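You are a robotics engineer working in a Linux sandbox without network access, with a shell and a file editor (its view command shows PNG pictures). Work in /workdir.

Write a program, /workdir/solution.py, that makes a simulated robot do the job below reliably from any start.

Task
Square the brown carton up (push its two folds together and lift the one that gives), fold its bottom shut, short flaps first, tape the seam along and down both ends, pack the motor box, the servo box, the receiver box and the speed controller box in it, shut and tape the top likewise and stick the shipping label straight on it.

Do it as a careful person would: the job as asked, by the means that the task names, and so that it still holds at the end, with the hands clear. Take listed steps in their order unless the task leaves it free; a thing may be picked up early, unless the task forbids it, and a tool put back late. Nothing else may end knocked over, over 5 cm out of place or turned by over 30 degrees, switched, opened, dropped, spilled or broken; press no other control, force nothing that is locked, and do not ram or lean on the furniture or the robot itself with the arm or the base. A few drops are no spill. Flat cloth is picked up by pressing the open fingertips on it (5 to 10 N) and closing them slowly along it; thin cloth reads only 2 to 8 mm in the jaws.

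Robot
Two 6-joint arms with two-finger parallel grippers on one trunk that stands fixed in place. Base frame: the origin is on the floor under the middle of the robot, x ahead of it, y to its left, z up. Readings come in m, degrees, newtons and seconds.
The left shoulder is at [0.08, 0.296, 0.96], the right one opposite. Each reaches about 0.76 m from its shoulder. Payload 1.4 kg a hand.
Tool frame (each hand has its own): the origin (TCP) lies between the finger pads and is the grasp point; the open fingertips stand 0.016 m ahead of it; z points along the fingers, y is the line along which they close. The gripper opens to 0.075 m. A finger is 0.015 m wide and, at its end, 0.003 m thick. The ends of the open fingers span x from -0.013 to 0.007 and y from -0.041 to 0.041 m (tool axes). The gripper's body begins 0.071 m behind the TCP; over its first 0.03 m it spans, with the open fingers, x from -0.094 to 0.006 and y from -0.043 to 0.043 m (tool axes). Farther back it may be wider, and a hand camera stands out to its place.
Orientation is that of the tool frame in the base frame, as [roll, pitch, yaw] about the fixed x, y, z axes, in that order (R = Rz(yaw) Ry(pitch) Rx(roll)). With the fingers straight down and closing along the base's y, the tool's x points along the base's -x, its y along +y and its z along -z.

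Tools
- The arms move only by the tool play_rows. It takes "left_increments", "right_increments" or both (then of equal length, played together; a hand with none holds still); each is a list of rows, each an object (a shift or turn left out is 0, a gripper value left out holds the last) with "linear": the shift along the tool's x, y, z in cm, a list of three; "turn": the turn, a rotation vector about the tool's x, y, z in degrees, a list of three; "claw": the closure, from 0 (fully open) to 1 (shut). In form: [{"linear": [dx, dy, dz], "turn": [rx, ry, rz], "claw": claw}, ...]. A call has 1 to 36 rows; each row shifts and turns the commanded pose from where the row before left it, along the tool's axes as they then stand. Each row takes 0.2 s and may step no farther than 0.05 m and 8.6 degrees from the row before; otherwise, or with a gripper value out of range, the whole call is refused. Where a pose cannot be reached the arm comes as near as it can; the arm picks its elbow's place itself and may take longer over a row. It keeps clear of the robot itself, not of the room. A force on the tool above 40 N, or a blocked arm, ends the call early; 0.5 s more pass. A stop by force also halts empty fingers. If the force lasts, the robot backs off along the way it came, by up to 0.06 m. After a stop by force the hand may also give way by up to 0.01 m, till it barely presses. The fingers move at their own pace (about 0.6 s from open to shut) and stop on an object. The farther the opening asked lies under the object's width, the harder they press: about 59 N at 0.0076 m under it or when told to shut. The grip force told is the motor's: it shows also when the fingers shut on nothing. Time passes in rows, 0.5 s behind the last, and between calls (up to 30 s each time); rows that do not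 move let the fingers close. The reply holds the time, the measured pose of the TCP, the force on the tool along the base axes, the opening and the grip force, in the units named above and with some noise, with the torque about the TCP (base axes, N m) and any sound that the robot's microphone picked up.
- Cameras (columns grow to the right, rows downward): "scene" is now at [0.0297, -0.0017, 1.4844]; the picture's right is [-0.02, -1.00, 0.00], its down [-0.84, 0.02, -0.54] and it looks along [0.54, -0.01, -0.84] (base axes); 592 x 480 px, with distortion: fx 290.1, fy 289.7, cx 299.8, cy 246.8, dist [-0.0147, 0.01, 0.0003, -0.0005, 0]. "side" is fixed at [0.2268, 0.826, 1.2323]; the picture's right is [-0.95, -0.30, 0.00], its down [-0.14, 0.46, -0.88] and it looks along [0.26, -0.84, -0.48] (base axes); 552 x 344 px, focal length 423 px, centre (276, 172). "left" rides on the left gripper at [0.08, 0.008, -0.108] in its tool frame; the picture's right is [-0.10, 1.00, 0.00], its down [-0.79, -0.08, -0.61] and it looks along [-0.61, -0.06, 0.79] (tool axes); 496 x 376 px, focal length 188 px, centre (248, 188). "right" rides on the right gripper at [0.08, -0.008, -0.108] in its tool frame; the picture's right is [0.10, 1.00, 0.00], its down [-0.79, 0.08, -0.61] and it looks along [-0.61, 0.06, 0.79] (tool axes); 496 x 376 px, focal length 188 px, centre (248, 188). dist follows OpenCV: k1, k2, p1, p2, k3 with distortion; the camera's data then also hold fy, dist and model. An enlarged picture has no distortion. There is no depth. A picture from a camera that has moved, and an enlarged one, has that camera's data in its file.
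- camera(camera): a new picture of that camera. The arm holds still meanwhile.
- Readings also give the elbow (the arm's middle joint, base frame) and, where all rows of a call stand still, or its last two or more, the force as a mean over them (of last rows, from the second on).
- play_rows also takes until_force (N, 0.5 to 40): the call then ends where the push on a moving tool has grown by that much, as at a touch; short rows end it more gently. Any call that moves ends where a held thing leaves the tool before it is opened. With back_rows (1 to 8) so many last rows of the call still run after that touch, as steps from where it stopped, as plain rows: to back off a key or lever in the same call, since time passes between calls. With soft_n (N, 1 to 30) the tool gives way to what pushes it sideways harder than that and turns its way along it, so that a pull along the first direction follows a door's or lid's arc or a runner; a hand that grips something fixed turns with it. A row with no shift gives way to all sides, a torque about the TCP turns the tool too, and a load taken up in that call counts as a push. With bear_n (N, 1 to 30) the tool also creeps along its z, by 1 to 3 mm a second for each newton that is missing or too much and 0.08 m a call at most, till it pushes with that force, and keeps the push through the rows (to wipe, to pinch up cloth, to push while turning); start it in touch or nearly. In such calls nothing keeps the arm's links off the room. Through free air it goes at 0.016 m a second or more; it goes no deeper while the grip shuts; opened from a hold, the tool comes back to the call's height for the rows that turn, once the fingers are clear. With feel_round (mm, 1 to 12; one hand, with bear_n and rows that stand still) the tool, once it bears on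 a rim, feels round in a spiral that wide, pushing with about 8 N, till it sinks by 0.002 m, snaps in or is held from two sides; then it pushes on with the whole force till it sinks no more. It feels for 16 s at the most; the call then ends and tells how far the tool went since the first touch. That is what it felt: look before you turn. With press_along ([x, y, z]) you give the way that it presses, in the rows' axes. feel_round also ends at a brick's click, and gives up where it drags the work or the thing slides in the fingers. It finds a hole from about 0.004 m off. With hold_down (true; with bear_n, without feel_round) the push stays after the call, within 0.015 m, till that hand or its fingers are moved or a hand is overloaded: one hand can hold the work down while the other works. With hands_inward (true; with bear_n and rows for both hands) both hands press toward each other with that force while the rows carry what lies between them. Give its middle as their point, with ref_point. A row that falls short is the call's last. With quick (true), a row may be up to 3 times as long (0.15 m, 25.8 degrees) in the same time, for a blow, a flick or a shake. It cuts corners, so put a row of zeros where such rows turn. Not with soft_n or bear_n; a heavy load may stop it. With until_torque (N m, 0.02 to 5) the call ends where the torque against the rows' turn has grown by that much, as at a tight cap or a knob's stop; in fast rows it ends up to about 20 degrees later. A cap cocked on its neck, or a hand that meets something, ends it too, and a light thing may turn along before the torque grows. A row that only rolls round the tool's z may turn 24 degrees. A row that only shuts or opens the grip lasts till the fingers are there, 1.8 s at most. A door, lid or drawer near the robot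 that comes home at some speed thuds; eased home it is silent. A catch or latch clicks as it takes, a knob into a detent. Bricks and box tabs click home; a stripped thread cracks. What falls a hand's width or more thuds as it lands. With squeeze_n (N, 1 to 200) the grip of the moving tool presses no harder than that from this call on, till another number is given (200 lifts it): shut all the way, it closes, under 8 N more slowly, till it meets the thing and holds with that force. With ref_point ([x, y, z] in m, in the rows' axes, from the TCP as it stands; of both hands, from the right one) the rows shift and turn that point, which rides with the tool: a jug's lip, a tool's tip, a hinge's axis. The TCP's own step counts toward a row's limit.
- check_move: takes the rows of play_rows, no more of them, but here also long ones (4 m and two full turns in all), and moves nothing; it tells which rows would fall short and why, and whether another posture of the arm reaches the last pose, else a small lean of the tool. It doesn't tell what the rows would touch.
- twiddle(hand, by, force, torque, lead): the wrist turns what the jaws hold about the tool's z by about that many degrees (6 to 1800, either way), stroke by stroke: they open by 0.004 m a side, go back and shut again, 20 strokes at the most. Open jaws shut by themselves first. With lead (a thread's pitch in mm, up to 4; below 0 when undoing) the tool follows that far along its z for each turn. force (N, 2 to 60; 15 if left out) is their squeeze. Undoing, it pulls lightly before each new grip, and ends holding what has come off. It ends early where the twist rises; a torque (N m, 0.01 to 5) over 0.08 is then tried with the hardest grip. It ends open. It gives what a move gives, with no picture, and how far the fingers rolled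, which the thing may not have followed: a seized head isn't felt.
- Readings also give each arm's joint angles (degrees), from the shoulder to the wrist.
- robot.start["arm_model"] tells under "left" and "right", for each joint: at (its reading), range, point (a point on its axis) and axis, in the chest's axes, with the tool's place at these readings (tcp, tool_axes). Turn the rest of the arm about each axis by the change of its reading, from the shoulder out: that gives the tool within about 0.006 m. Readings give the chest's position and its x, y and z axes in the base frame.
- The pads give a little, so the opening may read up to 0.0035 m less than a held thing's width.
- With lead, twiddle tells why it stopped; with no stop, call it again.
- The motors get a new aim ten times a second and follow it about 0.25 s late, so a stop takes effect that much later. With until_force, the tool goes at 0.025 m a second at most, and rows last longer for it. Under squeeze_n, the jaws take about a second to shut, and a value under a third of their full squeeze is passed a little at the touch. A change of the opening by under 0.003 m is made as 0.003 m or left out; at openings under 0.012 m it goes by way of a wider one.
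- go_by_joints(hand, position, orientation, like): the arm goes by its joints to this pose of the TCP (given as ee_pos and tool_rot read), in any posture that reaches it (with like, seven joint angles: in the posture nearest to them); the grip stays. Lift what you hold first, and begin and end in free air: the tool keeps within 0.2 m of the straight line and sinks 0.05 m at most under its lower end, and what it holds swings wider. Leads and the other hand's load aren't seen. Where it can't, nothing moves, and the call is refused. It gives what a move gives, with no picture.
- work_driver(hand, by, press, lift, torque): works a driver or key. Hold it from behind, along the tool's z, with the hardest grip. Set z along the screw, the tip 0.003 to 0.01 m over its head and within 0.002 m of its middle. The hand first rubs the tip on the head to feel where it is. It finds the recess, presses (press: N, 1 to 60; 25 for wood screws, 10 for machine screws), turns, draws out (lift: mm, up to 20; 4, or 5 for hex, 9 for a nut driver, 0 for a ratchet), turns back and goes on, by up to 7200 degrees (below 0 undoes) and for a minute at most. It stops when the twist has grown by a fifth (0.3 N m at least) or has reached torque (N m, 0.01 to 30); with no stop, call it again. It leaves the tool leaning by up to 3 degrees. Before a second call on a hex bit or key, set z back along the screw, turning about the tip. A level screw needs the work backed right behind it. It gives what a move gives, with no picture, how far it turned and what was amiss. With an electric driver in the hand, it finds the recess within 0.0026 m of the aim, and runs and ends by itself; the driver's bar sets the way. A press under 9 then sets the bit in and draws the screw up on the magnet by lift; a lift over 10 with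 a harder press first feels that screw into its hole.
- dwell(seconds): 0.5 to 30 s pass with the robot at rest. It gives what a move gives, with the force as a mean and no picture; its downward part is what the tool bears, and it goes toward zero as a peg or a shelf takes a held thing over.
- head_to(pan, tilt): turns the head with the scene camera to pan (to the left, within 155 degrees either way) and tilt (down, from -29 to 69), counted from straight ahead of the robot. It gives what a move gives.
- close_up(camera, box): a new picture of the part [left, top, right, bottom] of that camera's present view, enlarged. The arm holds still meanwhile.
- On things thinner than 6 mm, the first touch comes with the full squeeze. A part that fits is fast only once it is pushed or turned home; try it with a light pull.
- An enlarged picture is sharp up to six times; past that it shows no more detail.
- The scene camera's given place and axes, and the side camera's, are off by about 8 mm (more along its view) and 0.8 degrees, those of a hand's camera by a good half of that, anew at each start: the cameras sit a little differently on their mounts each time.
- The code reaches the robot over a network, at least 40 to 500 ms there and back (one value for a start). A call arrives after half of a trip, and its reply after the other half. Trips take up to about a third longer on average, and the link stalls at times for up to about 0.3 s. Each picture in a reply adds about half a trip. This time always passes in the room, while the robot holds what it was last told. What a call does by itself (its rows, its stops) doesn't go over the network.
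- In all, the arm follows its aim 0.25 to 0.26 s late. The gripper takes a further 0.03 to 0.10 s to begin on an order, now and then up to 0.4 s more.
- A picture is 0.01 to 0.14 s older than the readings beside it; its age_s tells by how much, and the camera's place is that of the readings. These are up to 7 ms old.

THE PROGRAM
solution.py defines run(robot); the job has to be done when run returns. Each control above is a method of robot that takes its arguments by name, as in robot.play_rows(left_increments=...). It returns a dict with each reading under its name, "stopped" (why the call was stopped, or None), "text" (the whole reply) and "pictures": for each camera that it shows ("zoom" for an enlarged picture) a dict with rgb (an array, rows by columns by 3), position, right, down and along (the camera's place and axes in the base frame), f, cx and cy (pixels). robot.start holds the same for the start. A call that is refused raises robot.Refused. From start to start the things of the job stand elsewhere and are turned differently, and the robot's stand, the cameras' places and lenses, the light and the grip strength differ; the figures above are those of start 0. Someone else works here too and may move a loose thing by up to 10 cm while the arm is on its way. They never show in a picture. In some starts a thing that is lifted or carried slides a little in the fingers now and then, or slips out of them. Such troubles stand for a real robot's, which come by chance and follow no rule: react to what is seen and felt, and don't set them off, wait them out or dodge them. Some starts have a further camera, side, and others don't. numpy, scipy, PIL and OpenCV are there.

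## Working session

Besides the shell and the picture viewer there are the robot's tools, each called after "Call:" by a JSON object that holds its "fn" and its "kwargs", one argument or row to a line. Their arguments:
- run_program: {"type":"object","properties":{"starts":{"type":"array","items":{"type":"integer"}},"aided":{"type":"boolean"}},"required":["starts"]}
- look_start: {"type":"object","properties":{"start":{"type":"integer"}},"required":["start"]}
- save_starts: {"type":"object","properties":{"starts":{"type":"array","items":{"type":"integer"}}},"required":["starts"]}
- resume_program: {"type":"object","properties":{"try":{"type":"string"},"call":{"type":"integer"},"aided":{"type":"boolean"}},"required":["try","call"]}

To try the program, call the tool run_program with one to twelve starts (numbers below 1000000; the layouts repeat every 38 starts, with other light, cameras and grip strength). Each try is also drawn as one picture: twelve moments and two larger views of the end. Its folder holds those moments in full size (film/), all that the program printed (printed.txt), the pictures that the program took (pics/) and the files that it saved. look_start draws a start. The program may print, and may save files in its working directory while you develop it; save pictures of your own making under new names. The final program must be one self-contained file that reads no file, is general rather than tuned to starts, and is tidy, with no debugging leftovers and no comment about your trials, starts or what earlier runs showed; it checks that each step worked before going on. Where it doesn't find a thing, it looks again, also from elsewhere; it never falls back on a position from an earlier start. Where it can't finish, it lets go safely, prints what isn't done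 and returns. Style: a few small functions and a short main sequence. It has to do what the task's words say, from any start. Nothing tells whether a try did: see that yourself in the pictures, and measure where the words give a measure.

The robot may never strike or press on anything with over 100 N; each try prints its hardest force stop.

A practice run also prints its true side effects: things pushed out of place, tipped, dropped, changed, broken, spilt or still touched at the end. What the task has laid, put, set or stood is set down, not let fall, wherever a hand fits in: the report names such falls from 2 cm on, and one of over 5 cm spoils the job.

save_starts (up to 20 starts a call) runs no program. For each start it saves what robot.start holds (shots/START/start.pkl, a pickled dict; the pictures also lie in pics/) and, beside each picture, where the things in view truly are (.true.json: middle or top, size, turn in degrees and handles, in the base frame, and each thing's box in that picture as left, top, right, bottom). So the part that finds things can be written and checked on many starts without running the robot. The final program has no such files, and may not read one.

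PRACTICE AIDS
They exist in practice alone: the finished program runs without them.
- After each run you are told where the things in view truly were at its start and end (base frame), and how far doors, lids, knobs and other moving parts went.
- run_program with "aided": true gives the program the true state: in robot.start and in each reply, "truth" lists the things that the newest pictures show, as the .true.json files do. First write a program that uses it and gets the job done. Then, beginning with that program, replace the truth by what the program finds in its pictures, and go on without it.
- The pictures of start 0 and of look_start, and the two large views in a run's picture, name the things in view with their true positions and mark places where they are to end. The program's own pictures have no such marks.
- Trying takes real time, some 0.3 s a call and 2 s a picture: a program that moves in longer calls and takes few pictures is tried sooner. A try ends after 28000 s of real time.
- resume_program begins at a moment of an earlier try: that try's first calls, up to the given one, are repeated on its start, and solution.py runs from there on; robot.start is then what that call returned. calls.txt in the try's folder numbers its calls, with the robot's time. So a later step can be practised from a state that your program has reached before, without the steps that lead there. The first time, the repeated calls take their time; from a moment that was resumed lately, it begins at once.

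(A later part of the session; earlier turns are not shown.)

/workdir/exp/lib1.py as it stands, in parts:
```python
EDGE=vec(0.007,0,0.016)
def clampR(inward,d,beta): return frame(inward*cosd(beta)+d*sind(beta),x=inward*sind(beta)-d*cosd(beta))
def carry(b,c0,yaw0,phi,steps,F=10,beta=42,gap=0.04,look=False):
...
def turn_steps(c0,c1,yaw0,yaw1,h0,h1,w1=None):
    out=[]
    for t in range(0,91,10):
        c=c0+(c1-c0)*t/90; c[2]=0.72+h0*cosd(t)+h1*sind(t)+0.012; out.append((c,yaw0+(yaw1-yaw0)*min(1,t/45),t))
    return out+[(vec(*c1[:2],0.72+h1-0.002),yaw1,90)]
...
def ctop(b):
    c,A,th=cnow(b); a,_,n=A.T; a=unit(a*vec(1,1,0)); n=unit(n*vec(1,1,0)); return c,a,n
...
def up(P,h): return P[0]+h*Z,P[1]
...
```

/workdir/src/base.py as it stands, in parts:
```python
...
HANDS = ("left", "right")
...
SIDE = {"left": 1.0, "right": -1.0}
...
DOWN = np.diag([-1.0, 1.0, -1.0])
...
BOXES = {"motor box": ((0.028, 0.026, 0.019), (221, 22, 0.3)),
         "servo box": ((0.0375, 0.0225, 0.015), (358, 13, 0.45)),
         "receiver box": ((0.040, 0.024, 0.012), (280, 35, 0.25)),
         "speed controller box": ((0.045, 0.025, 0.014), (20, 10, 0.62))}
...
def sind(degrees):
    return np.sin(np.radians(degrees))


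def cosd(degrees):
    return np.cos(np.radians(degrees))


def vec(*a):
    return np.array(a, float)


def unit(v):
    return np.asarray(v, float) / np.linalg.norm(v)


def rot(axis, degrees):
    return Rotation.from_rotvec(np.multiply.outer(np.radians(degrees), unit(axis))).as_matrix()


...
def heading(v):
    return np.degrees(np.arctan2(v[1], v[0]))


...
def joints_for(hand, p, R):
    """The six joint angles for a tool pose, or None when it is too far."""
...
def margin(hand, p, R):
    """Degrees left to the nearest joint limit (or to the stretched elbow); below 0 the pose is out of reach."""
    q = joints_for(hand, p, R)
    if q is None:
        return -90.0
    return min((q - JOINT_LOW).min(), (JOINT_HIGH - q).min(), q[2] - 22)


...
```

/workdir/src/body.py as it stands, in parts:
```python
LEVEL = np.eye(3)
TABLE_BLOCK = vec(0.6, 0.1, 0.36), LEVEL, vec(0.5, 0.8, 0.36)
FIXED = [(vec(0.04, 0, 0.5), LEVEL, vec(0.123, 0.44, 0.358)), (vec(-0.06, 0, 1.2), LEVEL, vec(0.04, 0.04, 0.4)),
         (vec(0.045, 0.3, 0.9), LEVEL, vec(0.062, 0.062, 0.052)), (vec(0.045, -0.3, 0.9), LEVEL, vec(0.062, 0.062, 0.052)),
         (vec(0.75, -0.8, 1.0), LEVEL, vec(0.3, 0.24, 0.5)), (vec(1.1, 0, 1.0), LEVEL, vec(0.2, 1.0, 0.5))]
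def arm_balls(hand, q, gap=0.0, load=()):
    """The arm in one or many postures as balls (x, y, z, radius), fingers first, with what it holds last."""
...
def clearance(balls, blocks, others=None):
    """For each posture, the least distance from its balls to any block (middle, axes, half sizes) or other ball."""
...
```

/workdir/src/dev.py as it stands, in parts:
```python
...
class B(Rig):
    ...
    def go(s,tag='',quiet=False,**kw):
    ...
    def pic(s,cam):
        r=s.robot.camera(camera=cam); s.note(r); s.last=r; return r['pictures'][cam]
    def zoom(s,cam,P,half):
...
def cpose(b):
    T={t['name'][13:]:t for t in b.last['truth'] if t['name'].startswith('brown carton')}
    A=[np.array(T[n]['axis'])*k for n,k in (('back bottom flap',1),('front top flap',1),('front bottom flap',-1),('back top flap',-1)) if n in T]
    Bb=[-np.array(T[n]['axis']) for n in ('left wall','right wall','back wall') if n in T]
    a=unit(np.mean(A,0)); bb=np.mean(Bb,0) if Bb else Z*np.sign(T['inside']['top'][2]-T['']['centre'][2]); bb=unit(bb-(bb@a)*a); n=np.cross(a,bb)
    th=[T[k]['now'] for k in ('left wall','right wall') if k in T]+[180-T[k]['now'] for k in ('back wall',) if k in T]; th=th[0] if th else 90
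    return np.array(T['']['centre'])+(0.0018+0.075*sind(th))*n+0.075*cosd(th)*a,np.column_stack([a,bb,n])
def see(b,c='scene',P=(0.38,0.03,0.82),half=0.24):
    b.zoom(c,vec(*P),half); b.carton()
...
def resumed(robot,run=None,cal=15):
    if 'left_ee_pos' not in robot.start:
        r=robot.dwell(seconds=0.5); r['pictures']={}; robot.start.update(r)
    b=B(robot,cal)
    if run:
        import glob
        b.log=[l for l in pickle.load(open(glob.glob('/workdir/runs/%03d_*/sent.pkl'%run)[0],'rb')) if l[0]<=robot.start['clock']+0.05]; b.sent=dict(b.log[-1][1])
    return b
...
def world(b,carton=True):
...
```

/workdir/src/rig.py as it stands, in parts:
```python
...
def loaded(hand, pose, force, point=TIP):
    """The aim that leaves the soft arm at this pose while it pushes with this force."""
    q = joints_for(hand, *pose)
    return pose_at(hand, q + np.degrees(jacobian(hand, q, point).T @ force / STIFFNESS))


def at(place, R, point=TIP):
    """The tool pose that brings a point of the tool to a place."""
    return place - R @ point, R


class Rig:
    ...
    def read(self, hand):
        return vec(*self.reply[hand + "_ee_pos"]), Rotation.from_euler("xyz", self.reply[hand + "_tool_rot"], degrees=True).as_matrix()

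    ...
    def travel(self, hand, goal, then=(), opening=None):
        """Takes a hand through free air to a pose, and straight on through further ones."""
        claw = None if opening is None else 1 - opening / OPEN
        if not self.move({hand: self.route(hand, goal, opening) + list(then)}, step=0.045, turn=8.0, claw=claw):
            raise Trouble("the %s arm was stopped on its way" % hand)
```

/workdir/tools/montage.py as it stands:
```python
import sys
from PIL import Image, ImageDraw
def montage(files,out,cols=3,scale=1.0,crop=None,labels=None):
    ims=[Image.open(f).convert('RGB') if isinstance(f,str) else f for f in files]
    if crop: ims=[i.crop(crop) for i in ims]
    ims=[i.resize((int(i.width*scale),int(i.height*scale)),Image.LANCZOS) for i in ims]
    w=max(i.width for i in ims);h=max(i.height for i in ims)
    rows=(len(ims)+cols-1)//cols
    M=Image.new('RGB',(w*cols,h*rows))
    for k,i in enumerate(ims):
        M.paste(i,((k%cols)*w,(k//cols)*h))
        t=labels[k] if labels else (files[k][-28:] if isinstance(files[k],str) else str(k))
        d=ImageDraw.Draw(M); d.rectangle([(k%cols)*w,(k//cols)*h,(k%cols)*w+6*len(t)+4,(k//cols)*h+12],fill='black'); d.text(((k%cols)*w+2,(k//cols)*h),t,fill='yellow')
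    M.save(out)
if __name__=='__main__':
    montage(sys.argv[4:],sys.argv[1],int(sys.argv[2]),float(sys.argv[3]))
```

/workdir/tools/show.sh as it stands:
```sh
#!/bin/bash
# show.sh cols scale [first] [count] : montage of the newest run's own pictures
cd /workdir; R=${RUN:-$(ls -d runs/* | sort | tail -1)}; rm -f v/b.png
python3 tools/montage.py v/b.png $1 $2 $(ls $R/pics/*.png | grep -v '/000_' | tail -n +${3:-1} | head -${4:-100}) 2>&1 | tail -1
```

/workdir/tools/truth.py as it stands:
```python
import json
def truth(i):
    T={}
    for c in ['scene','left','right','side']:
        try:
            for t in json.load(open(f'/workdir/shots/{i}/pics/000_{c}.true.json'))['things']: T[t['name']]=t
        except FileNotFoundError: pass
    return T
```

```bash
cd /workdir; cat > exp/e34.py <<'EOF'
def swivel(b,c,s0,c1,s1,z=0.87,F=4):
    def P(h,u,off=0,f=0):
        s=rot(Z,s0+(s1-s0)*u)@X*SIDE[h]; n=np.cross(s,Z); m=c+(c1-c)*u
        R=clampR(-SIDE[h]*Y,-Z,55); grip=unit(0.1086*s-0.05*n)
        return loaded(h,at(vec(*m[:2],z)+(0.1086+off)*s-0.05*n,R,EDGE),-f*grip,EDGE)
    for h in ('right','left'): b.travel(h,up(P(h,0,0.03),0.03),[P(h,0,0.012)],opening=0)
    b.go('squeeze',**{h:[P(h,0),P(h,0,f=F)] for h in HANDS},step=0.006)
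    b.go('swivel',**{h:[P(h,u,f=F) for u in np.linspace(0,1,7)] for h in HANDS},step=0.012)
    b.go('free',**{h:[P(h,1),P(h,1,0.04)] for h in HANDS},step=0.012,quiet=True)
def run(robot):
    b=resumed(robot,54)
    see(b); world(b); print({n:(t['centre'],t['yaw']) for n,t in b.T.items() if n in BOXES})
    b.things['gun']=[(vec(0.326,0.461,0.749),rot(Z,102),vec(0.155,0.065,0.03))]
    c,a,n=ctop(b); s=a*np.sign(a[0]); b.things['carton']=[(c-0.038*Z,cpose(b)[1],vec(0.109,0.09,0.0785))]
    swivel(b,c,heading(s),vec(0.39,0.05,c[2]),90); see(b)
    c,a,n=ctop(b); yaw=heading(a*-np.sign(a[1])); print(c,yaw)
    carry(b,c,yaw,40,turn_steps(c,vec(0.41,0.05,0),yaw,-90,0.1265,0.0785),beta=40,look=True); see(b); b.pic('side')
EOF
./build.sh exp/lib1.py exp/e34.py; cat build.sh
```

```text
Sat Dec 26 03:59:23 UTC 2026
#!/bin/sh
cd /workdir; cat src/base.py src/body.py src/vision0.py src/rig.py src/dev.py "$@" > solution.py; python3 -m py_compile solution.py; date
```

Call:
{"fn": "resume_program", "kwargs": {
  "try": "runs/054_start15",
  "call": 147,
  "aided": true
}}

```text
start 15: the program ran to its end; ended at 374 s after 16 calls; force stops 0; side effects: spares label is still touched; spares radio is still touched; picture: runs/061_start15/film.png
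truly, at the start (base frame, m): brown carton middle [0.373, 0.127, 0.722], turned -94.0 degrees; motor box middle [0.569, -0.27, 0.739], turned -101.0 degrees; brown carton inside top [0.328, 0.13, 0.798], turned -94.0 degrees; servo box middle [0.447, -0.374, 0.735], turned 75.0 degrees; receiver box middle [0.429, -0.224, 0.732], turned 34.0 degrees; speed controller box middle [0.54, -0.132, 0.734], turned -75.0 degrees; shipping label middle [0.555, 0.377, 0.795], turned -91.0 degrees; brown carton left wall middle [0.375, 0.157, 0.728], turned to 2.0 degrees (shut 90.0, open 0.0); brown carton left bottom flap middle [0.29, 0.162, 0.728], turned to 0.0 degrees (shut 90.0, open 0.0); brown carton front bottom flap middle [0.284, 0.133, 0.722], turned to 0.0 degrees (shut 90.0, open 0.0); brown carton left top flap middle [0.46, 0.152, 0.728], turned to 0.0 degrees (shut 90.0, open 0.0); brown carton front top flap middle [0.462, 0.122, 0.722], turned to 0.0 degrees (shut 90.0, open 0.0); brown carton back wall middle [0.364, -0.022, 0.731], turned to 178.0 degrees (shut 90.0, open 0.0); brown carton back bottom flap middle [0.275, -0.017, 0.731], turned to 0.0 degrees (shut 90.0, open 0.0); brown carton back top flap middle [0.452, -0.028, 0.731], turned to 0.0 degrees (shut 90.0, open 0.0); brown carton right wall middle [0.362, -0.053, 0.724], turned to 2.0 degrees (shut 90.0, open 0.0)
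truly, at the end (base frame, m): brown carton middle [0.325, 0.049, 0.846], turned -88.0 degrees; motor box middle [0.569, -0.27, 0.739], turned -101.0 degrees; brown carton inside top [0.402, 0.052, 0.891], turned -88.0 degrees; servo box middle [0.447, -0.374, 0.735], turned 75.0 degrees; receiver box middle [0.43, -0.254, 0.732], turned 34.0 degrees; speed controller box middle [0.54, -0.132, 0.734], turned -75.0 degrees; shipping label middle [0.555, 0.377, 0.8], turned -91.0 degrees; brown carton left wall middle [0.398, 0.156, 0.846], turned to 87.6 degrees (shut 90.0, open 0.0); brown carton right top flap middle [0.406, -0.058, 0.762], turned to 0.1 degrees (shut 90.0, open 0.0); brown carton right wall middle [0.406, -0.058, 0.846], turned to 87.6 degrees (shut 90.0, open 0.0); brown carton left top flap middle [0.398, 0.155, 0.762], turned to 1.0 degrees (shut 90.0, open 0.0); brown carton left bottom flap middle [0.398, 0.118, 0.893], turned to 90.0 degrees (shut 90.0, open 0.0); brown carton right bottom flap middle [0.406, -0.019, 0.893], turned to 90.0 degrees (shut 90.0, open 0.0); brown carton back wall middle [0.479, 0.049, 0.846], turned to 92.4 degrees (shut 90.0, open 0.0); brown carton back bottom flap middle [0.441, 0.048, 0.897], turned to 90.2 degrees (shut 90.0, open 0.0); brown carton front bottom flap middle [0.363, 0.051, 0.897], turned to 90.3 degrees (shut 90.0, open 0.0)
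truly, parts that move: brown carton left wall turns from 90 (shut) to 0 (open) degrees: 2 at the start, 2 to 87.6 on the way, 87.6 at the end; brown carton left bottom flap turns from 90 (shut) to 0 (open) degrees: 0 at the start, 0 to 90 on the way, 90 at the end; brown carton front bottom flap turns from 90 (shut) to 0 (open) degrees: 0 at the start, 0 to 90.3 on the way, 90.3 at the end; brown carton left top flap turns from 90 (shut) to 0 (open) degrees: 0 at the start, 0 to 1.1 on the way, 1 at the end; brown carton front top flap turns from 90 (shut) to 0 (open) degrees: 0 at the start, -0.4 to 0 on the way, -0.4 at the end; brown carton back wall turns from 90 (shut) to 0 (open) degrees: 178 at the start, 92.4 to 178 on the way, 92.4 at the end; brown carton back bottom flap turns from 90 (shut) to 0 (open) degrees: 0 at the start, 0 to 90.3 on the way, 90.2 at the end; brown carton back top flap turns from 90 (shut) to 0 (open) degrees: 0 at the start, 0 to 1.6 on the way, 1.1 at the end
   carton ([0.361, 0.115, 0.846], -144.0, 90) {'front B': 90.3, 'left B': 90.0, 'left wall': 87.6, 'right B': 90.2, 'right wall': 87.6}
{'motor box': ([0.569, -0.27, 0.739], -101.0), 'servo box': ([0.447, -0.374, 0.735], 75.0), 'receiver box': ([0.429, -0.224, 0.732], 34.0), 'speed controller box': ([0.54, -0.132, 0.734], -75.0)}
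squeeze l t=351.1 at [0.4612 0.171  0.8792] err [ 5.7  5.8 -3.4] rot [ 1.1 -1.4  0.9] F [6.2, 2.7, -0.4] gap 0.0 
squeeze r t=351.1 at [ 0.3478 -0.0683  0.8812] err [-4.4 -5.2 -3.7] rot [-1.6  0.8  0.2] F [-4.6, -3.3, -0.1] gap 0.0 
swivel l t=354.6 at [0.3457 0.1731 0.8803] err [ 1.   3.6 -3.4] rot [ 0.5  0.1 -0.2] F [1.7, 2.2, -0.7] gap 0.0 
swivel r t=354.6 at [ 0.4345 -0.0713  0.8823] err [-0.3 -3.  -0.8] rot [-0.3 -0.7  0.1] F [-4.7, -0.3, -0.5] gap 0.0 
   carton ([0.322, 0.049, 0.846], -87.0, 90) {'back B': 90.3, 'front B': 90.3, 'left B': 90.0, 'left wall': 87.6, 'right B': 90.0, 'right wall': 87.6}
[0.3988 0.0489 0.846 ] -87.70938995736148
out l t=360.2 at [0.3889 0.1837 0.8493] err [-0.8  1.7  0.2] rot [-0.5 -0.4  0.4] F [0.9, 2.2, -0.4] gap 0.04 
out r t=360.2 at [ 0.4006 -0.0875  0.8477] err [ 0.2 -3.  -1.5] rot [ 0.  -0.3  0.2] F [-1.4, -1.6, 3.2] gap 0.04 
squeeze l t=362.2 at [0.3847 0.1724 0.8509] err [ 2.7  5.5 -3.8] rot [0.9 0.1 1.3] F [1.4, 3.7, -2.8] gap 0.04 
squeeze r t=362.2 at [ 0.3958 -0.0746  0.8519] err [ 4.1 -5.3 -3.9] rot [-1.1 -0.3 -1.3] F [-3.1, -4.3, 5.0] gap 0.04 
   carton ([0.324, 0.045, 0.846], -85.0, 90) {'back B': 90.3, 'front B': 90.3, 'left B': 90.0, 'left wall': 87.6, 'right B': 90.0, 'right wall': 87.6}
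    ['the left forearm leant on something, up to 33 N']
carry l t=369.4 at [0.4139 0.1734 0.8209] err [-3.3  5.5 14. ] rot [ 0.5  1.8 -0.7] F [-4.6, 4.6, 20.6] gap 0.04 
carry r t=369.4 at [ 0.4153 -0.0733  0.805 ] err [-1.6 -5.5 -2.6] rot [-1.5 -0.1  0.5] F [-6.0, -4.2, 3.2] gap 0.04 
   carton ([0.325, 0.049, 0.846], -88.0, 90) {'back B': 90.2, 'left B': 90.0, 'left wall': 87.6, 'right B': 90.0, 'right wall': 87.6}
!! margin free left 1.0 [-11.4462  67.7758  73.7572  86.9883  48.0243  78.2007]
    ['the left forearm leant on something, up to 34 N']
   carton ([0.325, 0.049, 0.846], -88.0, 90) {'back B': 90.2, 'front B': 90.3, 'left B': 90.0, 'left wall': 87.6, 'right B': 90.0, 'right wall': 87.6}
```

```bash
cd /workdir; tools/show.sh 3 0.8
```

```text
(no output)
```

View /workdir/v/b.png

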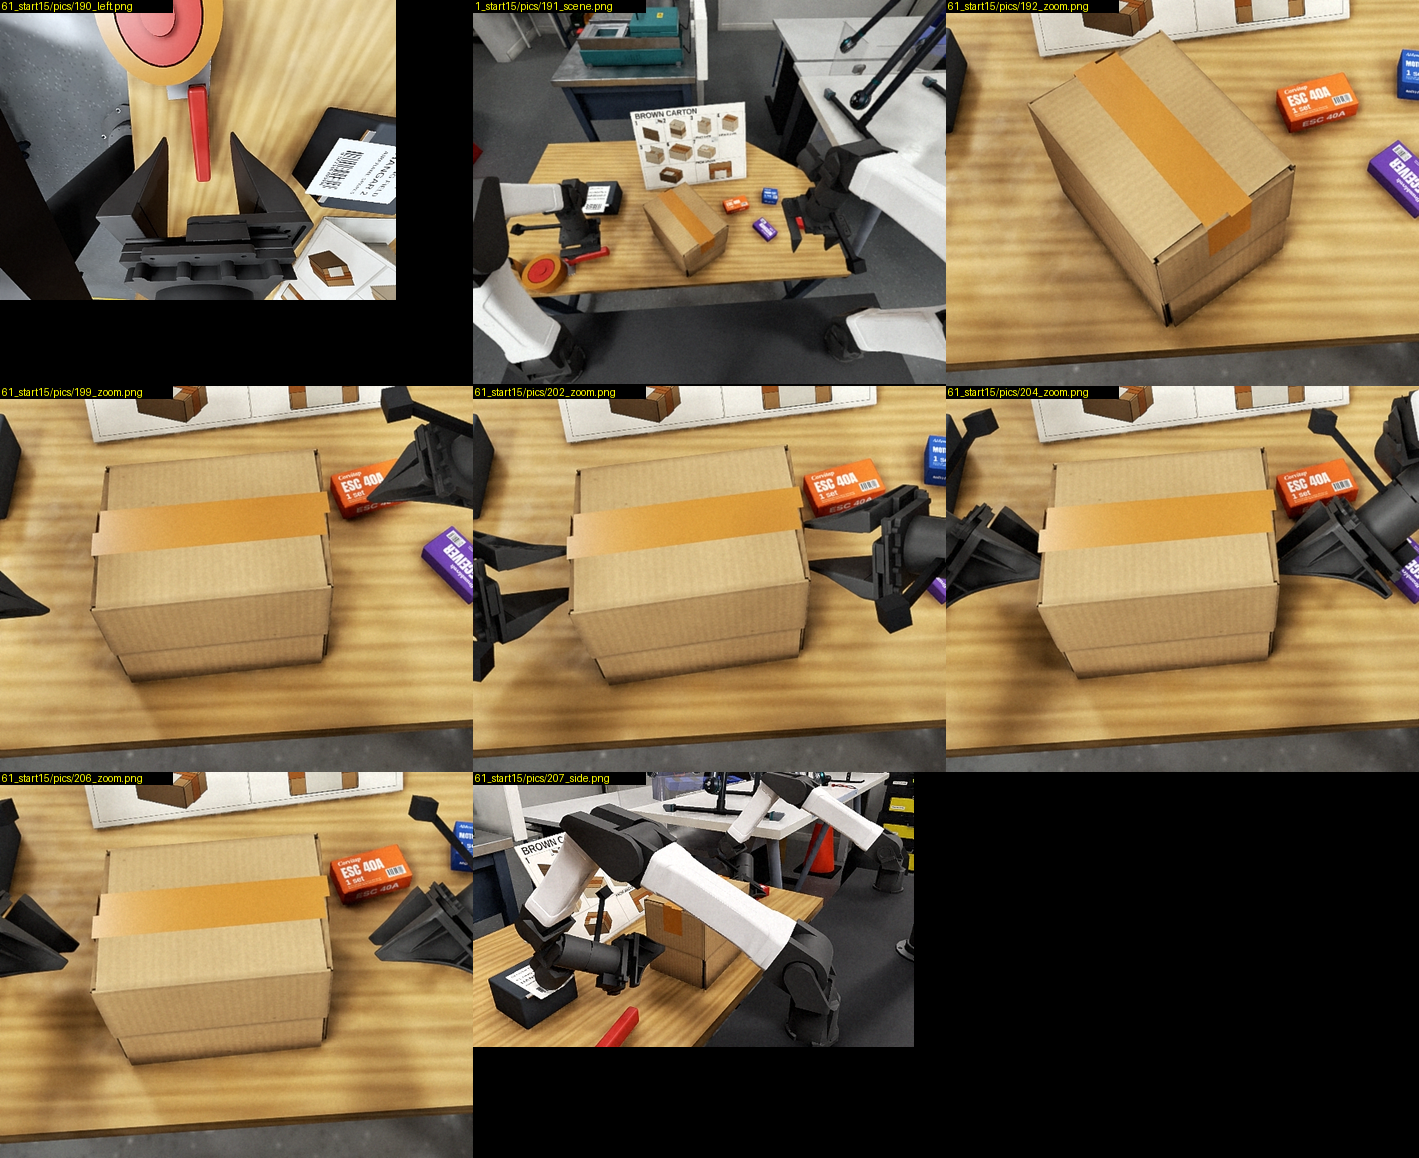

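```bash
cd /workdir; cat > exp/e35.py <<'EOF'
def tips(b,steps,F=16,look=False,lean=40):
    def P(h,m,yaw,off=0,f=0):
        s=rot(Z,yaw)@X*SIDE[h]
        return loaded(h,at(m+(0.1086+off)*s,clampR(-SIDE[h]*Y,-Z,90-lean),EDGE),-f*s,EDGE)
    for h in ('right','left'): b.travel(h,up(P(h,*steps[0],0.03),0.02),[P(h,*steps[0],0.012)],opening=0)
    b.go('squeeze',**{h:[P(h,*steps[0]),P(h,*steps[0],f=F)] for h in HANDS},step=0.006)
    parts=np.array_split(np.arange(1,len(steps)),4) if look else [range(1,len(steps))]
    for part in parts:
        b.go('carry',**{h:[P(h,*steps[k],f=F) for k in part] for h in HANDS},step=0.012)
        if look: see(b); b.zoom('side',vec(0.4,0.05,0.82),0.25)
    b.go('free',**{h:[P(h,*steps[-1]),P(h,*steps[-1],0.03)] for h in HANDS},step=0.012,quiet=True)
def run(robot):
    b=resumed(robot,54)
    see(b); world(b)
    b.things['gun']=[(vec(0.326,0.461,0.749),rot(Z,102),vec(0.155,0.065,0.03))]
    c,a,n=ctop(b); s=a*np.sign(a[0]); n=np.cross(s,Z); b.things['carton']=[(c-0.038*Z,cpose(b)[1],vec(0.109,0.09,0.0785))]
    m=vec(*c[:2],0.875)-0.055*n; m1=vec(0.335,0.05,0.875); y0=heading(s)
    S=[(m+(m1-m)*u,y0+(90-y0)*u) for u in np.linspace(0,1,6)]
    S+=[(vec(0.335+0.125*t/90,0.05,0.72+0.155*cosd(t)+0.1335*sind(t)+0.004*(t<90)),90) for t in range(10,91,10)]
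    tips(b,S,look=True); see(b); b.pic('side')
EOF
./build.sh exp/lib1.py exp/e35.py
```

```text
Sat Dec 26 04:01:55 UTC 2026
```

Call:
{"fn": "resume_program", "kwargs": {
  "try": "runs/054_start15",
  "call": 147,
  "aided": true
}}

```text
start 15: the program crashed; ended at 338 s after 2 calls; force stops 0; side effects: none; picture: runs/062_start15/film.png
truly, at the start (base frame, m): brown carton middle [0.373, 0.127, 0.722], turned -94.0 degrees; motor box middle [0.569, -0.27, 0.739], turned -101.0 degrees; brown carton inside top [0.328, 0.13, 0.798], turned -94.0 degrees; servo box middle [0.447, -0.374, 0.735], turned 75.0 degrees; receiver box middle [0.429, -0.224, 0.732], turned 34.0 degrees; speed controller box middle [0.54, -0.132, 0.734], turned -75.0 degrees; shipping label middle [0.555, 0.377, 0.795], turned -91.0 degrees; brown carton left wall middle [0.375, 0.157, 0.728], turned to 2.0 degrees (shut 90.0, open 0.0); brown carton left bottom flap middle [0.29, 0.162, 0.728], turned to 0.0 degrees (shut 90.0, open 0.0); brown carton front bottom flap middle [0.284, 0.133, 0.722], turned to 0.0 degrees (shut 90.0, open 0.0); brown carton left top flap middle [0.46, 0.152, 0.728], turned to 0.0 degrees (shut 90.0, open 0.0); brown carton front top flap middle [0.462, 0.122, 0.722], turned to 0.0 degrees (shut 90.0, open 0.0); brown carton back wall middle [0.364, -0.022, 0.731], turned to 178.0 degrees (shut 90.0, open 0.0); brown carton back bottom flap middle [0.275, -0.017, 0.731], turned to 0.0 degrees (shut 90.0, open 0.0); brown carton back top flap middle [0.452, -0.028, 0.731], turned to 0.0 degrees (shut 90.0, open 0.0); brown carton right wall middle [0.362, -0.053, 0.724], turned to 2.0 degrees (shut 90.0, open 0.0)
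truly, at the end (base frame, m): brown carton middle [0.361, 0.115, 0.846], turned -144.0 degrees; motor box middle [0.569, -0.27, 0.739], turned -101.0 degrees; brown carton inside top [0.406, 0.053, 0.891], turned -144.0 degrees; servo box middle [0.447, -0.374, 0.735], turned 75.0 degrees; receiver box middle [0.429, -0.224, 0.732], turned 34.0 degrees; speed controller box middle [0.54, -0.132, 0.734], turned -75.0 degrees; shipping label middle [0.555, 0.377, 0.795], turned -91.0 degrees; red tape gun middle [0.326, 0.461, 0.749], turned 102.0 degrees; label feeder middle [0.581, 0.376, 0.757], turned -91.0 degrees; brown carton right wall middle [0.317, -0.012, 0.846], turned to 87.6 degrees (shut 90.0, open 0.0); brown carton front top flap middle [0.361, 0.115, 0.758], turned to -0.4 degrees (shut 90.0, open 0.0); brown carton right bottom flap middle [0.349, 0.01, 0.893], turned to 90.2 degrees (shut 90.0, open 0.0); brown carton left wall middle [0.49, 0.114, 0.846], turned to 87.6 degrees (shut 90.0, open 0.0); brown carton front bottom flap middle [0.383, 0.084, 0.897], turned to 90.3 degrees (shut 90.0, open 0.0); brown carton right top flap middle [0.317, -0.012, 0.762], turned to -0.0 degrees (shut 90.0, open 0.0); brown carton left bottom flap middle [0.458, 0.093, 0.893], turned to 90.0 degrees (shut 90.0, open 0.0)
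truly, parts that move: brown carton left wall turns from 90 (shut) to 0 (open) degrees: 2 at the start, 2 to 87.6 on the way, 87.6 at the end; brown carton left bottom flap turns from 90 (shut) to 0 (open) degrees: 0 at the start, 0 to 90 on the way, 90 at the end; brown carton front bottom flap turns from 90 (shut) to 0 (open) degrees: 0 at the start, 0 to 90.3 on the way, 90.3 at the end; brown carton left top flap turns from 90 (shut) to 0 (open) degrees: 0 at the start, 0 to 0 on the way, 0 at the end; brown carton front top flap turns from 90 (shut) to 0 (open) degrees: 0 at the start, -0.4 to 0 on the way, -0.4 at the end; brown carton back wall turns from 90 (shut) to 0 (open) degrees: 178 at the start, 178 to 178 on the way, 178 at the end; brown carton back bottom flap turns from 90 (shut) to 0 (open) degrees: 0 at the start, 0 to 0 on the way, 0 at the end; brown carton back top flap turns from 90 (shut) to 0 (open) degrees: 0 at the start, 0 to 0 on the way, 0 at the end
   carton ([0.361, 0.115, 0.846], -144.0, 90) {'front B': 90.3, 'left B': 90.0, 'left wall': 87.6, 'right B': 90.2, 'right wall': 87.6}
Traceback (most recent call last):
  File "solution.py", line 576, in run
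    tips(b,S,look=True); see(b); b.pic('side')
    ~~~~^^^^^^^^^^^^^^^
  File "solution.py", line 561, in tips
    for h in ('right','left'): b.travel(h,up(P(h,*steps[0],0.03),0.02),[P(h,*steps[0],0.012)],opening=0)
                               ~~~~~~~~^^^^^^^^^^^^^^^^^^^^^^^^^^^^^^^^^^^^^^^^^^^^^^^^^^^^^^^^^^^^^^^^^
  File "solution.py", line 387, in travel
    if not self.move({hand: self.route(hand, goal, opening) + list(then)}, step=0.045, turn=8.0, claw=claw):
                            ~~~~~~~~~~^^^^^^^^^^^^^^^^^^^^^
  File "solution.py", line 380, in route
    raise Trouble("the %s hand cannot reach" % hand)
<run_path>.Trouble: the right hand cannot reach
```

```bash
cd /workdir; tools/show.sh 4 0.6 3
```

```text
(no output)
```

View /workdir/v/b.png

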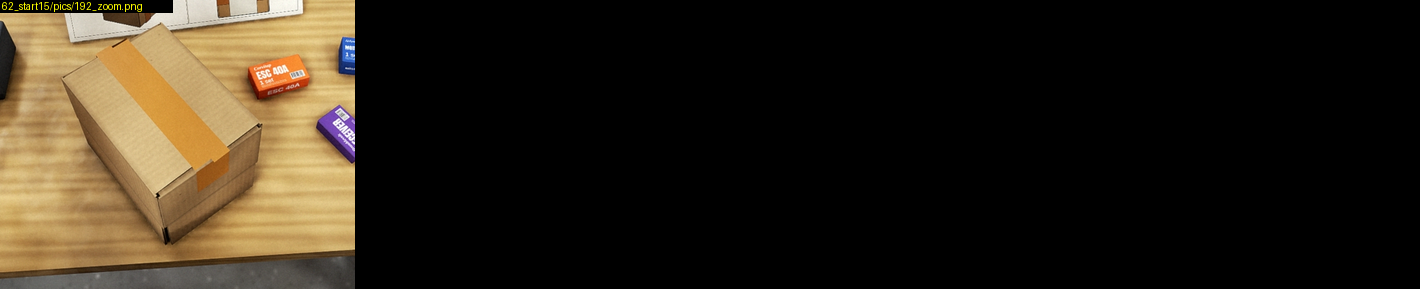

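```bash
cd /workdir; cat > tools/k11.py <<'EOF'
exec(open('/workdir/tools/common.py').read())
import itertools
def orient(az,tilt,roll):
    lean=rot(Z,az)@X; return rot(np.cross(Z,lean),tilt)@rot(Z,roll)@DOWN
def cblock(c,A): return (c-0.038*A[:,1]*0,A,vec(0.1086,0.089,0.0785))
def scan(h,items,name):
    L=[]
    for az,tilt,roll in itertools.product(range(-180,180,15),(20,30,40,50),range(-180,180,30)):
        R=orient(az,tilt,roll); P=[at(p,R) for p,_ in items]; m=min(margin(h,*p) for p in P)
        if m<3: continue
        Bs=arm_balls(h,np.array([joints_for(h,*p) for p in P]))
        k=min(clearance(B[2:],bl+FIXED+[TABLE_BLOCK]) for B,(_,bl) in zip(Bs,items))
        L.append((round(min(m/20,(k+0.005)/0.004),2),(az,tilt,roll),round(m),round(k*1000)))
    L.sort(); print(name,h,L[:-7:-1])
def blk(c,yaw,t):
    A=rot(Z,yaw)@rot(X,t); return [(c,A,vec(0.1086,0.0785,0.089))]
for name,off in (('near',-0.055),('mid',0),('far',0.055)):
  for h in HANDS:
    items=[]
    for cx in (0.39,0.45):
        for yaw in (35,60,90):
            s=rot(Z,yaw)@X; n=np.cross(s,Z); c=vec(cx,0.05,0.809)
            for o in (0.003,0.03): items.append((c+0.066*Z+off*n+SIDE[h]*(0.1086+o)*s,blk(c,yaw,0)))
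    scan(h,items,'swivel '+name)
for h in HANDS:
    items=[]
    for cx in (0.39,0.45):
        for x,z in ((-0.055,0.875),(0.0,0.93),(0.06,0.853),(0,0.80)):
            p=vec(cx+x,0.05+SIDE[h]*0.1116,z); items.append((p,[(vec(cx+x,0.05,z),LEVEL,vec(0.2,0.1086,0.2))]))
    scan(h,items,'roll')
EOF
python3 tools/k11.py
```

```text
swivel near left [(np.float64(1.53), (105, 50, 30), 38, 1), (np.float64(1.3), (105, 40, 30), 36, 0), (np.float64(1.16), (105, 50, 0), 39, 0), (np.float64(1.13), (90, 50, 90), 23, 2), (np.float64(1.13), (90, 40, 90), 23, 0), (np.float64(1.1), (105, 50, 60), 37, -1)]
swivel near right [(np.float64(1.93), (-105, 40, 30), 39, 3), (np.float64(1.77), (-105, 40, 0), 37, 2), (np.float64(1.74), (-105, 40, 60), 38, 2), (np.float64(1.7), (-120, 40, 60), 34, 4), (np.float64(1.7), (-120, 40, 30), 34, 3), (np.float64(1.67), (-105, 40, 90), 35, 2)]
swivel mid left [(np.float64(1.53), (105, 50, 30), 39, 1), (np.float64(1.3), (105, 40, 30), 31, 0), (np.float64(1.16), (105, 50, 0), 38, 0), (np.float64(1.14), (90, 50, 90), 23, 2), (np.float64(1.1), (105, 50, 60), 38, -1), (np.float64(0.99), (90, 50, -90), 20, 0)]
swivel mid right [(np.float64(1.99), (-105, 40, 30), 41, 3), (np.float64(1.82), (-120, 40, 60), 36, 4), (np.float64(1.81), (-120, 40, 30), 36, 3), (np.float64(1.77), (-105, 40, 0), 39, 2), (np.float64(1.74), (-105, 40, 60), 40, 2), (np.float64(1.71), (-120, 40, 90), 34, 4)]
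swivel far left [(np.float64(1.12), (105, 50, 30), 22, 1), (np.float64(1.1), (105, 50, 60), 34, -1), (np.float64(0.88), (105, 40, 60), 20, -1), (np.float64(0.81), (105, 50, 0), 16, 0), (np.float64(0.71), (105, 50, -30), 19, -2), (np.float64(0.44), (105, 40, 90), 10, -3)]
swivel far right [(np.float64(1.99), (-105, 40, 30), 43, 3), (np.float64(1.82), (-120, 40, 30), 36, 3), (np.float64(1.77), (-105, 40, 0), 42, 2), (np.float64(1.77), (-120, 40, 60), 35, 4), (np.float64(1.74), (-105, 40, 60), 41, 2), (np.float64(1.74), (-120, 40, 0), 35, 4)]
roll left [(np.float64(2.04), (105, 50, -30), 41, 8), (np.float64(2.01), (105, 50, 0), 40, 9), (np.float64(1.98), (105, 50, 30), 40, 10), (np.float64(1.96), (105, 40, 30), 39, 7), (np.float64(1.9), (105, 50, -60), 38, 8), (np.float64(1.9), (105, 40, -30), 38, 4)]
roll right [(np.float64(2.37), (-105, 40, 0), 47, 6), (np.float64(2.33), (-105, 40, 30), 47, 4), (np.float64(2.25), (-105, 40, -30), 45, 7), (np.float64(2.07), (-120, 40, 0), 41, 4), (np.float64(2.05), (-105, 50, 30), 41, 8), (np.float64(2.03), (-105, 50, 0), 41, 9)]
```

```bash
cd /workdir; python3 - <<'EOF'
s=open('exp/e35.py').read()
s=s.replace("return loaded(h,at(m+(0.1086+off)*s,clampR(-SIDE[h]*Y,-Z,90-lean),EDGE),-f*s,EDGE)","return loaded(h,at(m+(0.1126+off)*s,orient(105*SIDE[h],45,20)),-f*s)")
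open('exp/e35.py','w').write(s)
EOF
./build.sh exp/lib1.py exp/e35.py
```

```text
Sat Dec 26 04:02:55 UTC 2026
```

Call:
{"fn": "resume_program", "kwargs": {
  "try": "runs/054_start15",
  "call": 147,
  "aided": true
}}

```text
start 15: the program ran to its end; ended at 368 s after 21 calls; force stops 0; side effects: none; picture: runs/063_start15/film.png
truly, at the start (base frame, m): brown carton middle [0.373, 0.127, 0.722], turned -94.0 degrees; motor box middle [0.569, -0.27, 0.739], turned -101.0 degrees; brown carton inside top [0.328, 0.13, 0.798], turned -94.0 degrees; servo box middle [0.447, -0.374, 0.735], turned 75.0 degrees; receiver box middle [0.429, -0.224, 0.732], turned 34.0 degrees; speed controller box middle [0.54, -0.132, 0.734], turned -75.0 degrees; shipping label middle [0.555, 0.377, 0.795], turned -91.0 degrees; brown carton left wall middle [0.375, 0.157, 0.728], turned to 2.0 degrees (shut 90.0, open 0.0); brown carton left bottom flap middle [0.29, 0.162, 0.728], turned to 0.0 degrees (shut 90.0, open 0.0); brown carton front bottom flap middle [0.284, 0.133, 0.722], turned to 0.0 degrees (shut 90.0, open 0.0); brown carton left top flap middle [0.46, 0.152, 0.728], turned to 0.0 degrees (shut 90.0, open 0.0); brown carton front top flap middle [0.462, 0.122, 0.722], turned to 0.0 degrees (shut 90.0, open 0.0); brown carton back wall middle [0.364, -0.022, 0.731], turned to 178.0 degrees (shut 90.0, open 0.0); brown carton back bottom flap middle [0.275, -0.017, 0.731], turned to 0.0 degrees (shut 90.0, open 0.0); brown carton back top flap middle [0.452, -0.028, 0.731], turned to 0.0 degrees (shut 90.0, open 0.0); brown carton right wall middle [0.362, -0.053, 0.724], turned to 2.0 degrees (shut 90.0, open 0.0)
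truly, at the end (base frame, m): brown carton middle [0.423, 0.047, 0.875], turned -85.0 degrees; motor box middle [0.569, -0.27, 0.739], turned -101.0 degrees; servo box middle [0.447, -0.374, 0.735], turned 75.0 degrees; receiver box middle [0.429, -0.224, 0.732], turned 34.0 degrees; speed controller box middle [0.54, -0.132, 0.734], turned -75.0 degrees; shipping label middle [0.555, 0.377, 0.795], turned -91.0 degrees; brown carton right wall middle [0.432, -0.062, 0.798], turned to 87.6 degrees (shut 90.0, open 0.0); brown carton left wall middle [0.415, 0.151, 0.798], turned to 87.6 degrees (shut 90.0, open 0.0); brown carton right bottom flap middle [0.476, -0.02, 0.797], turned to 90.0 degrees (shut 90.0, open 0.0); brown carton right top flap middle [0.347, -0.069, 0.799], turned to -0.0 degrees (shut 90.0, open 0.0); brown carton left top flap middle [0.33, 0.143, 0.798], turned to 1.0 degrees (shut 90.0, open 0.0); brown carton front bottom flap middle [0.474, 0.051, 0.837], turned to 90.3 degrees (shut 90.0, open 0.0); brown carton back bottom flap middle [0.474, 0.045, 0.76], turned to 90.2 degrees (shut 90.0, open 0.0); brown carton front top flap middle [0.335, 0.04, 0.875], turned to 0.5 degrees (shut 90.0, open 0.0); brown carton back wall middle [0.424, 0.041, 0.722], turned to 92.4 degrees (shut 90.0, open 0.0); brown carton back top flap middle [0.335, 0.034, 0.723], turned to 1.3 degrees (shut 90.0, open 0.0)
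truly, parts that move: brown carton left wall turns from 90 (shut) to 0 (open) degrees: 2 at the start, 2 to 87.6 on the way, 87.6 at the end; brown carton left bottom flap turns from 90 (shut) to 0 (open) degrees: 0 at the start, 0 to 90 on the way, 90 at the end; brown carton front bottom flap turns from 90 (shut) to 0 (open) degrees: 0 at the start, 0 to 90.3 on the way, 90.3 at the end; brown carton left top flap turns from 90 (shut) to 0 (open) degrees: 0 at the start, 0 to 1.1 on the way, 1 at the end; brown carton front top flap turns from 90 (shut) to 0 (open) degrees: 0 at the start, -0.4 to 0.5 on the way, 0.5 at the end; brown carton back wall turns from 90 (shut) to 0 (open) degrees: 178 at the start, 92.4 to 178 on the way, 92.4 at the end; brown carton back bottom flap turns from 90 (shut) to 0 (open) degrees: 0 at the start, 0 to 90.3 on the way, 90.2 at the end; brown carton back top flap turns from 90 (shut) to 0 (open) degrees: 0 at the start, 0 to 1.3 on the way, 1.3 at the end
   carton ([0.361, 0.115, 0.846], -144.0, 90) {'front B': 90.3, 'left B': 90.0, 'left wall': 87.6, 'right B': 90.2, 'right wall': 87.6}
squeeze l t=350.4 at [0.4548 0.1752 0.885 ] err [ 38.9  20.7 -15.4] rot [  6.4 -11.3   1.4] F [6.6, 9.7, 0.6] gap 0.0 
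squeeze r t=350.4 at [0.2785 0.0178 0.8873] err [-44.1 -24.  -32. ] rot [-7.2 10.7  3.7] F [-15.3, -13.4, 2.8] gap 0.0 
carry l t=352.9 at [0.3546 0.1792 0.8859] err [ 11.8  18.9 -19.8] rot [ 7.4 -3.7  0.8] F [5.3, 15.3, 0.5] gap 0.0 
carry r t=352.9 at [ 0.3203 -0.0585  0.8904] err [ -7.9 -20.6 -20.2] rot [-6.6  2.4 -2.3] F [-6.0, -13.5, 0.1] gap 0.0 
   carton ([0.314, 0.06, 0.848], -93.0, 90) {'back B': 90.3, 'front B': 90.3, 'left B': 90.0, 'left wall': 87.6, 'right B': 90.0, 'right wall': 87.6}
carry l t=357.0 at [0.3654 0.1698 0.9393] err [  0.9  16.2 -16.4] rot [ 5.9 -0.5  0.8] F [-4.5, 8.2, -0.7] gap 0.0 
carry r t=357.0 at [ 0.3735 -0.068   0.9414] err [  3.9 -18.2 -14.7] rot [-6.1 -1.5 -3.1] F [-3.5, -10.4, -0.6] gap 0.0 
   carton ([0.331, 0.046, 0.933], -83.0, 147) {'back B': 90.2, 'front B': 90.3, 'left B': 90.0, 'left wall': 87.6, 'right B': 90.0, 'right wall': 87.6}
carry l t=360.0 at [0.4065 0.1688 0.932 ] err [  0.6  16.5 -15.8] rot [ 5.8 -0.6  0.9] F [-5.2, 8.6, -1.1] gap 0.0 
carry r t=360.0 at [ 0.4145 -0.0677  0.9335] err [  4.6 -18.8 -14.3] rot [-6.1 -1.5 -3.1] F [-3.8, -10.7, 0.1] gap 0.0 
   carton ([0.373, 0.046, 0.925], -83.0, 147) {'back B': 90.2, 'front B': 90.3, 'left B': 90.0, 'left wall': 87.6, 'right B': 90.0, 'right wall': 87.6}
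carry l t=363.6 at [0.4491 0.168  0.8687] err [  1.8  17.1 -15.6] rot [ 5.7 -0.4  0.8] F [-8.9, 8.7, 0.0] gap 0.0 
carry r t=363.6 at [ 0.4581 -0.0668  0.872 ] err [  7.4 -19.2 -12.1] rot [-5.7 -1.8 -2.9] F [0.4, -9.7, -0.6] gap 0.0 
   carton ([0.422, 0.047, 0.881], -84.0, 177) {'back B': 90.2, 'front B': 90.3, 'left B': 90.0, 'left wall': 87.6, 'right B': 90.0, 'right wall': 87.6}
   carton ([0.423, 0.047, 0.875], -85.0, 180) {'back B': 90.2, 'front B': 90.3, 'left B': 90.0, 'left wall': 87.6, 'right B': 90.0, 'right wall': 87.6}
```

```bash
cd /workdir; tools/show.sh 4 0.6 3
```

```text
(no output)
```

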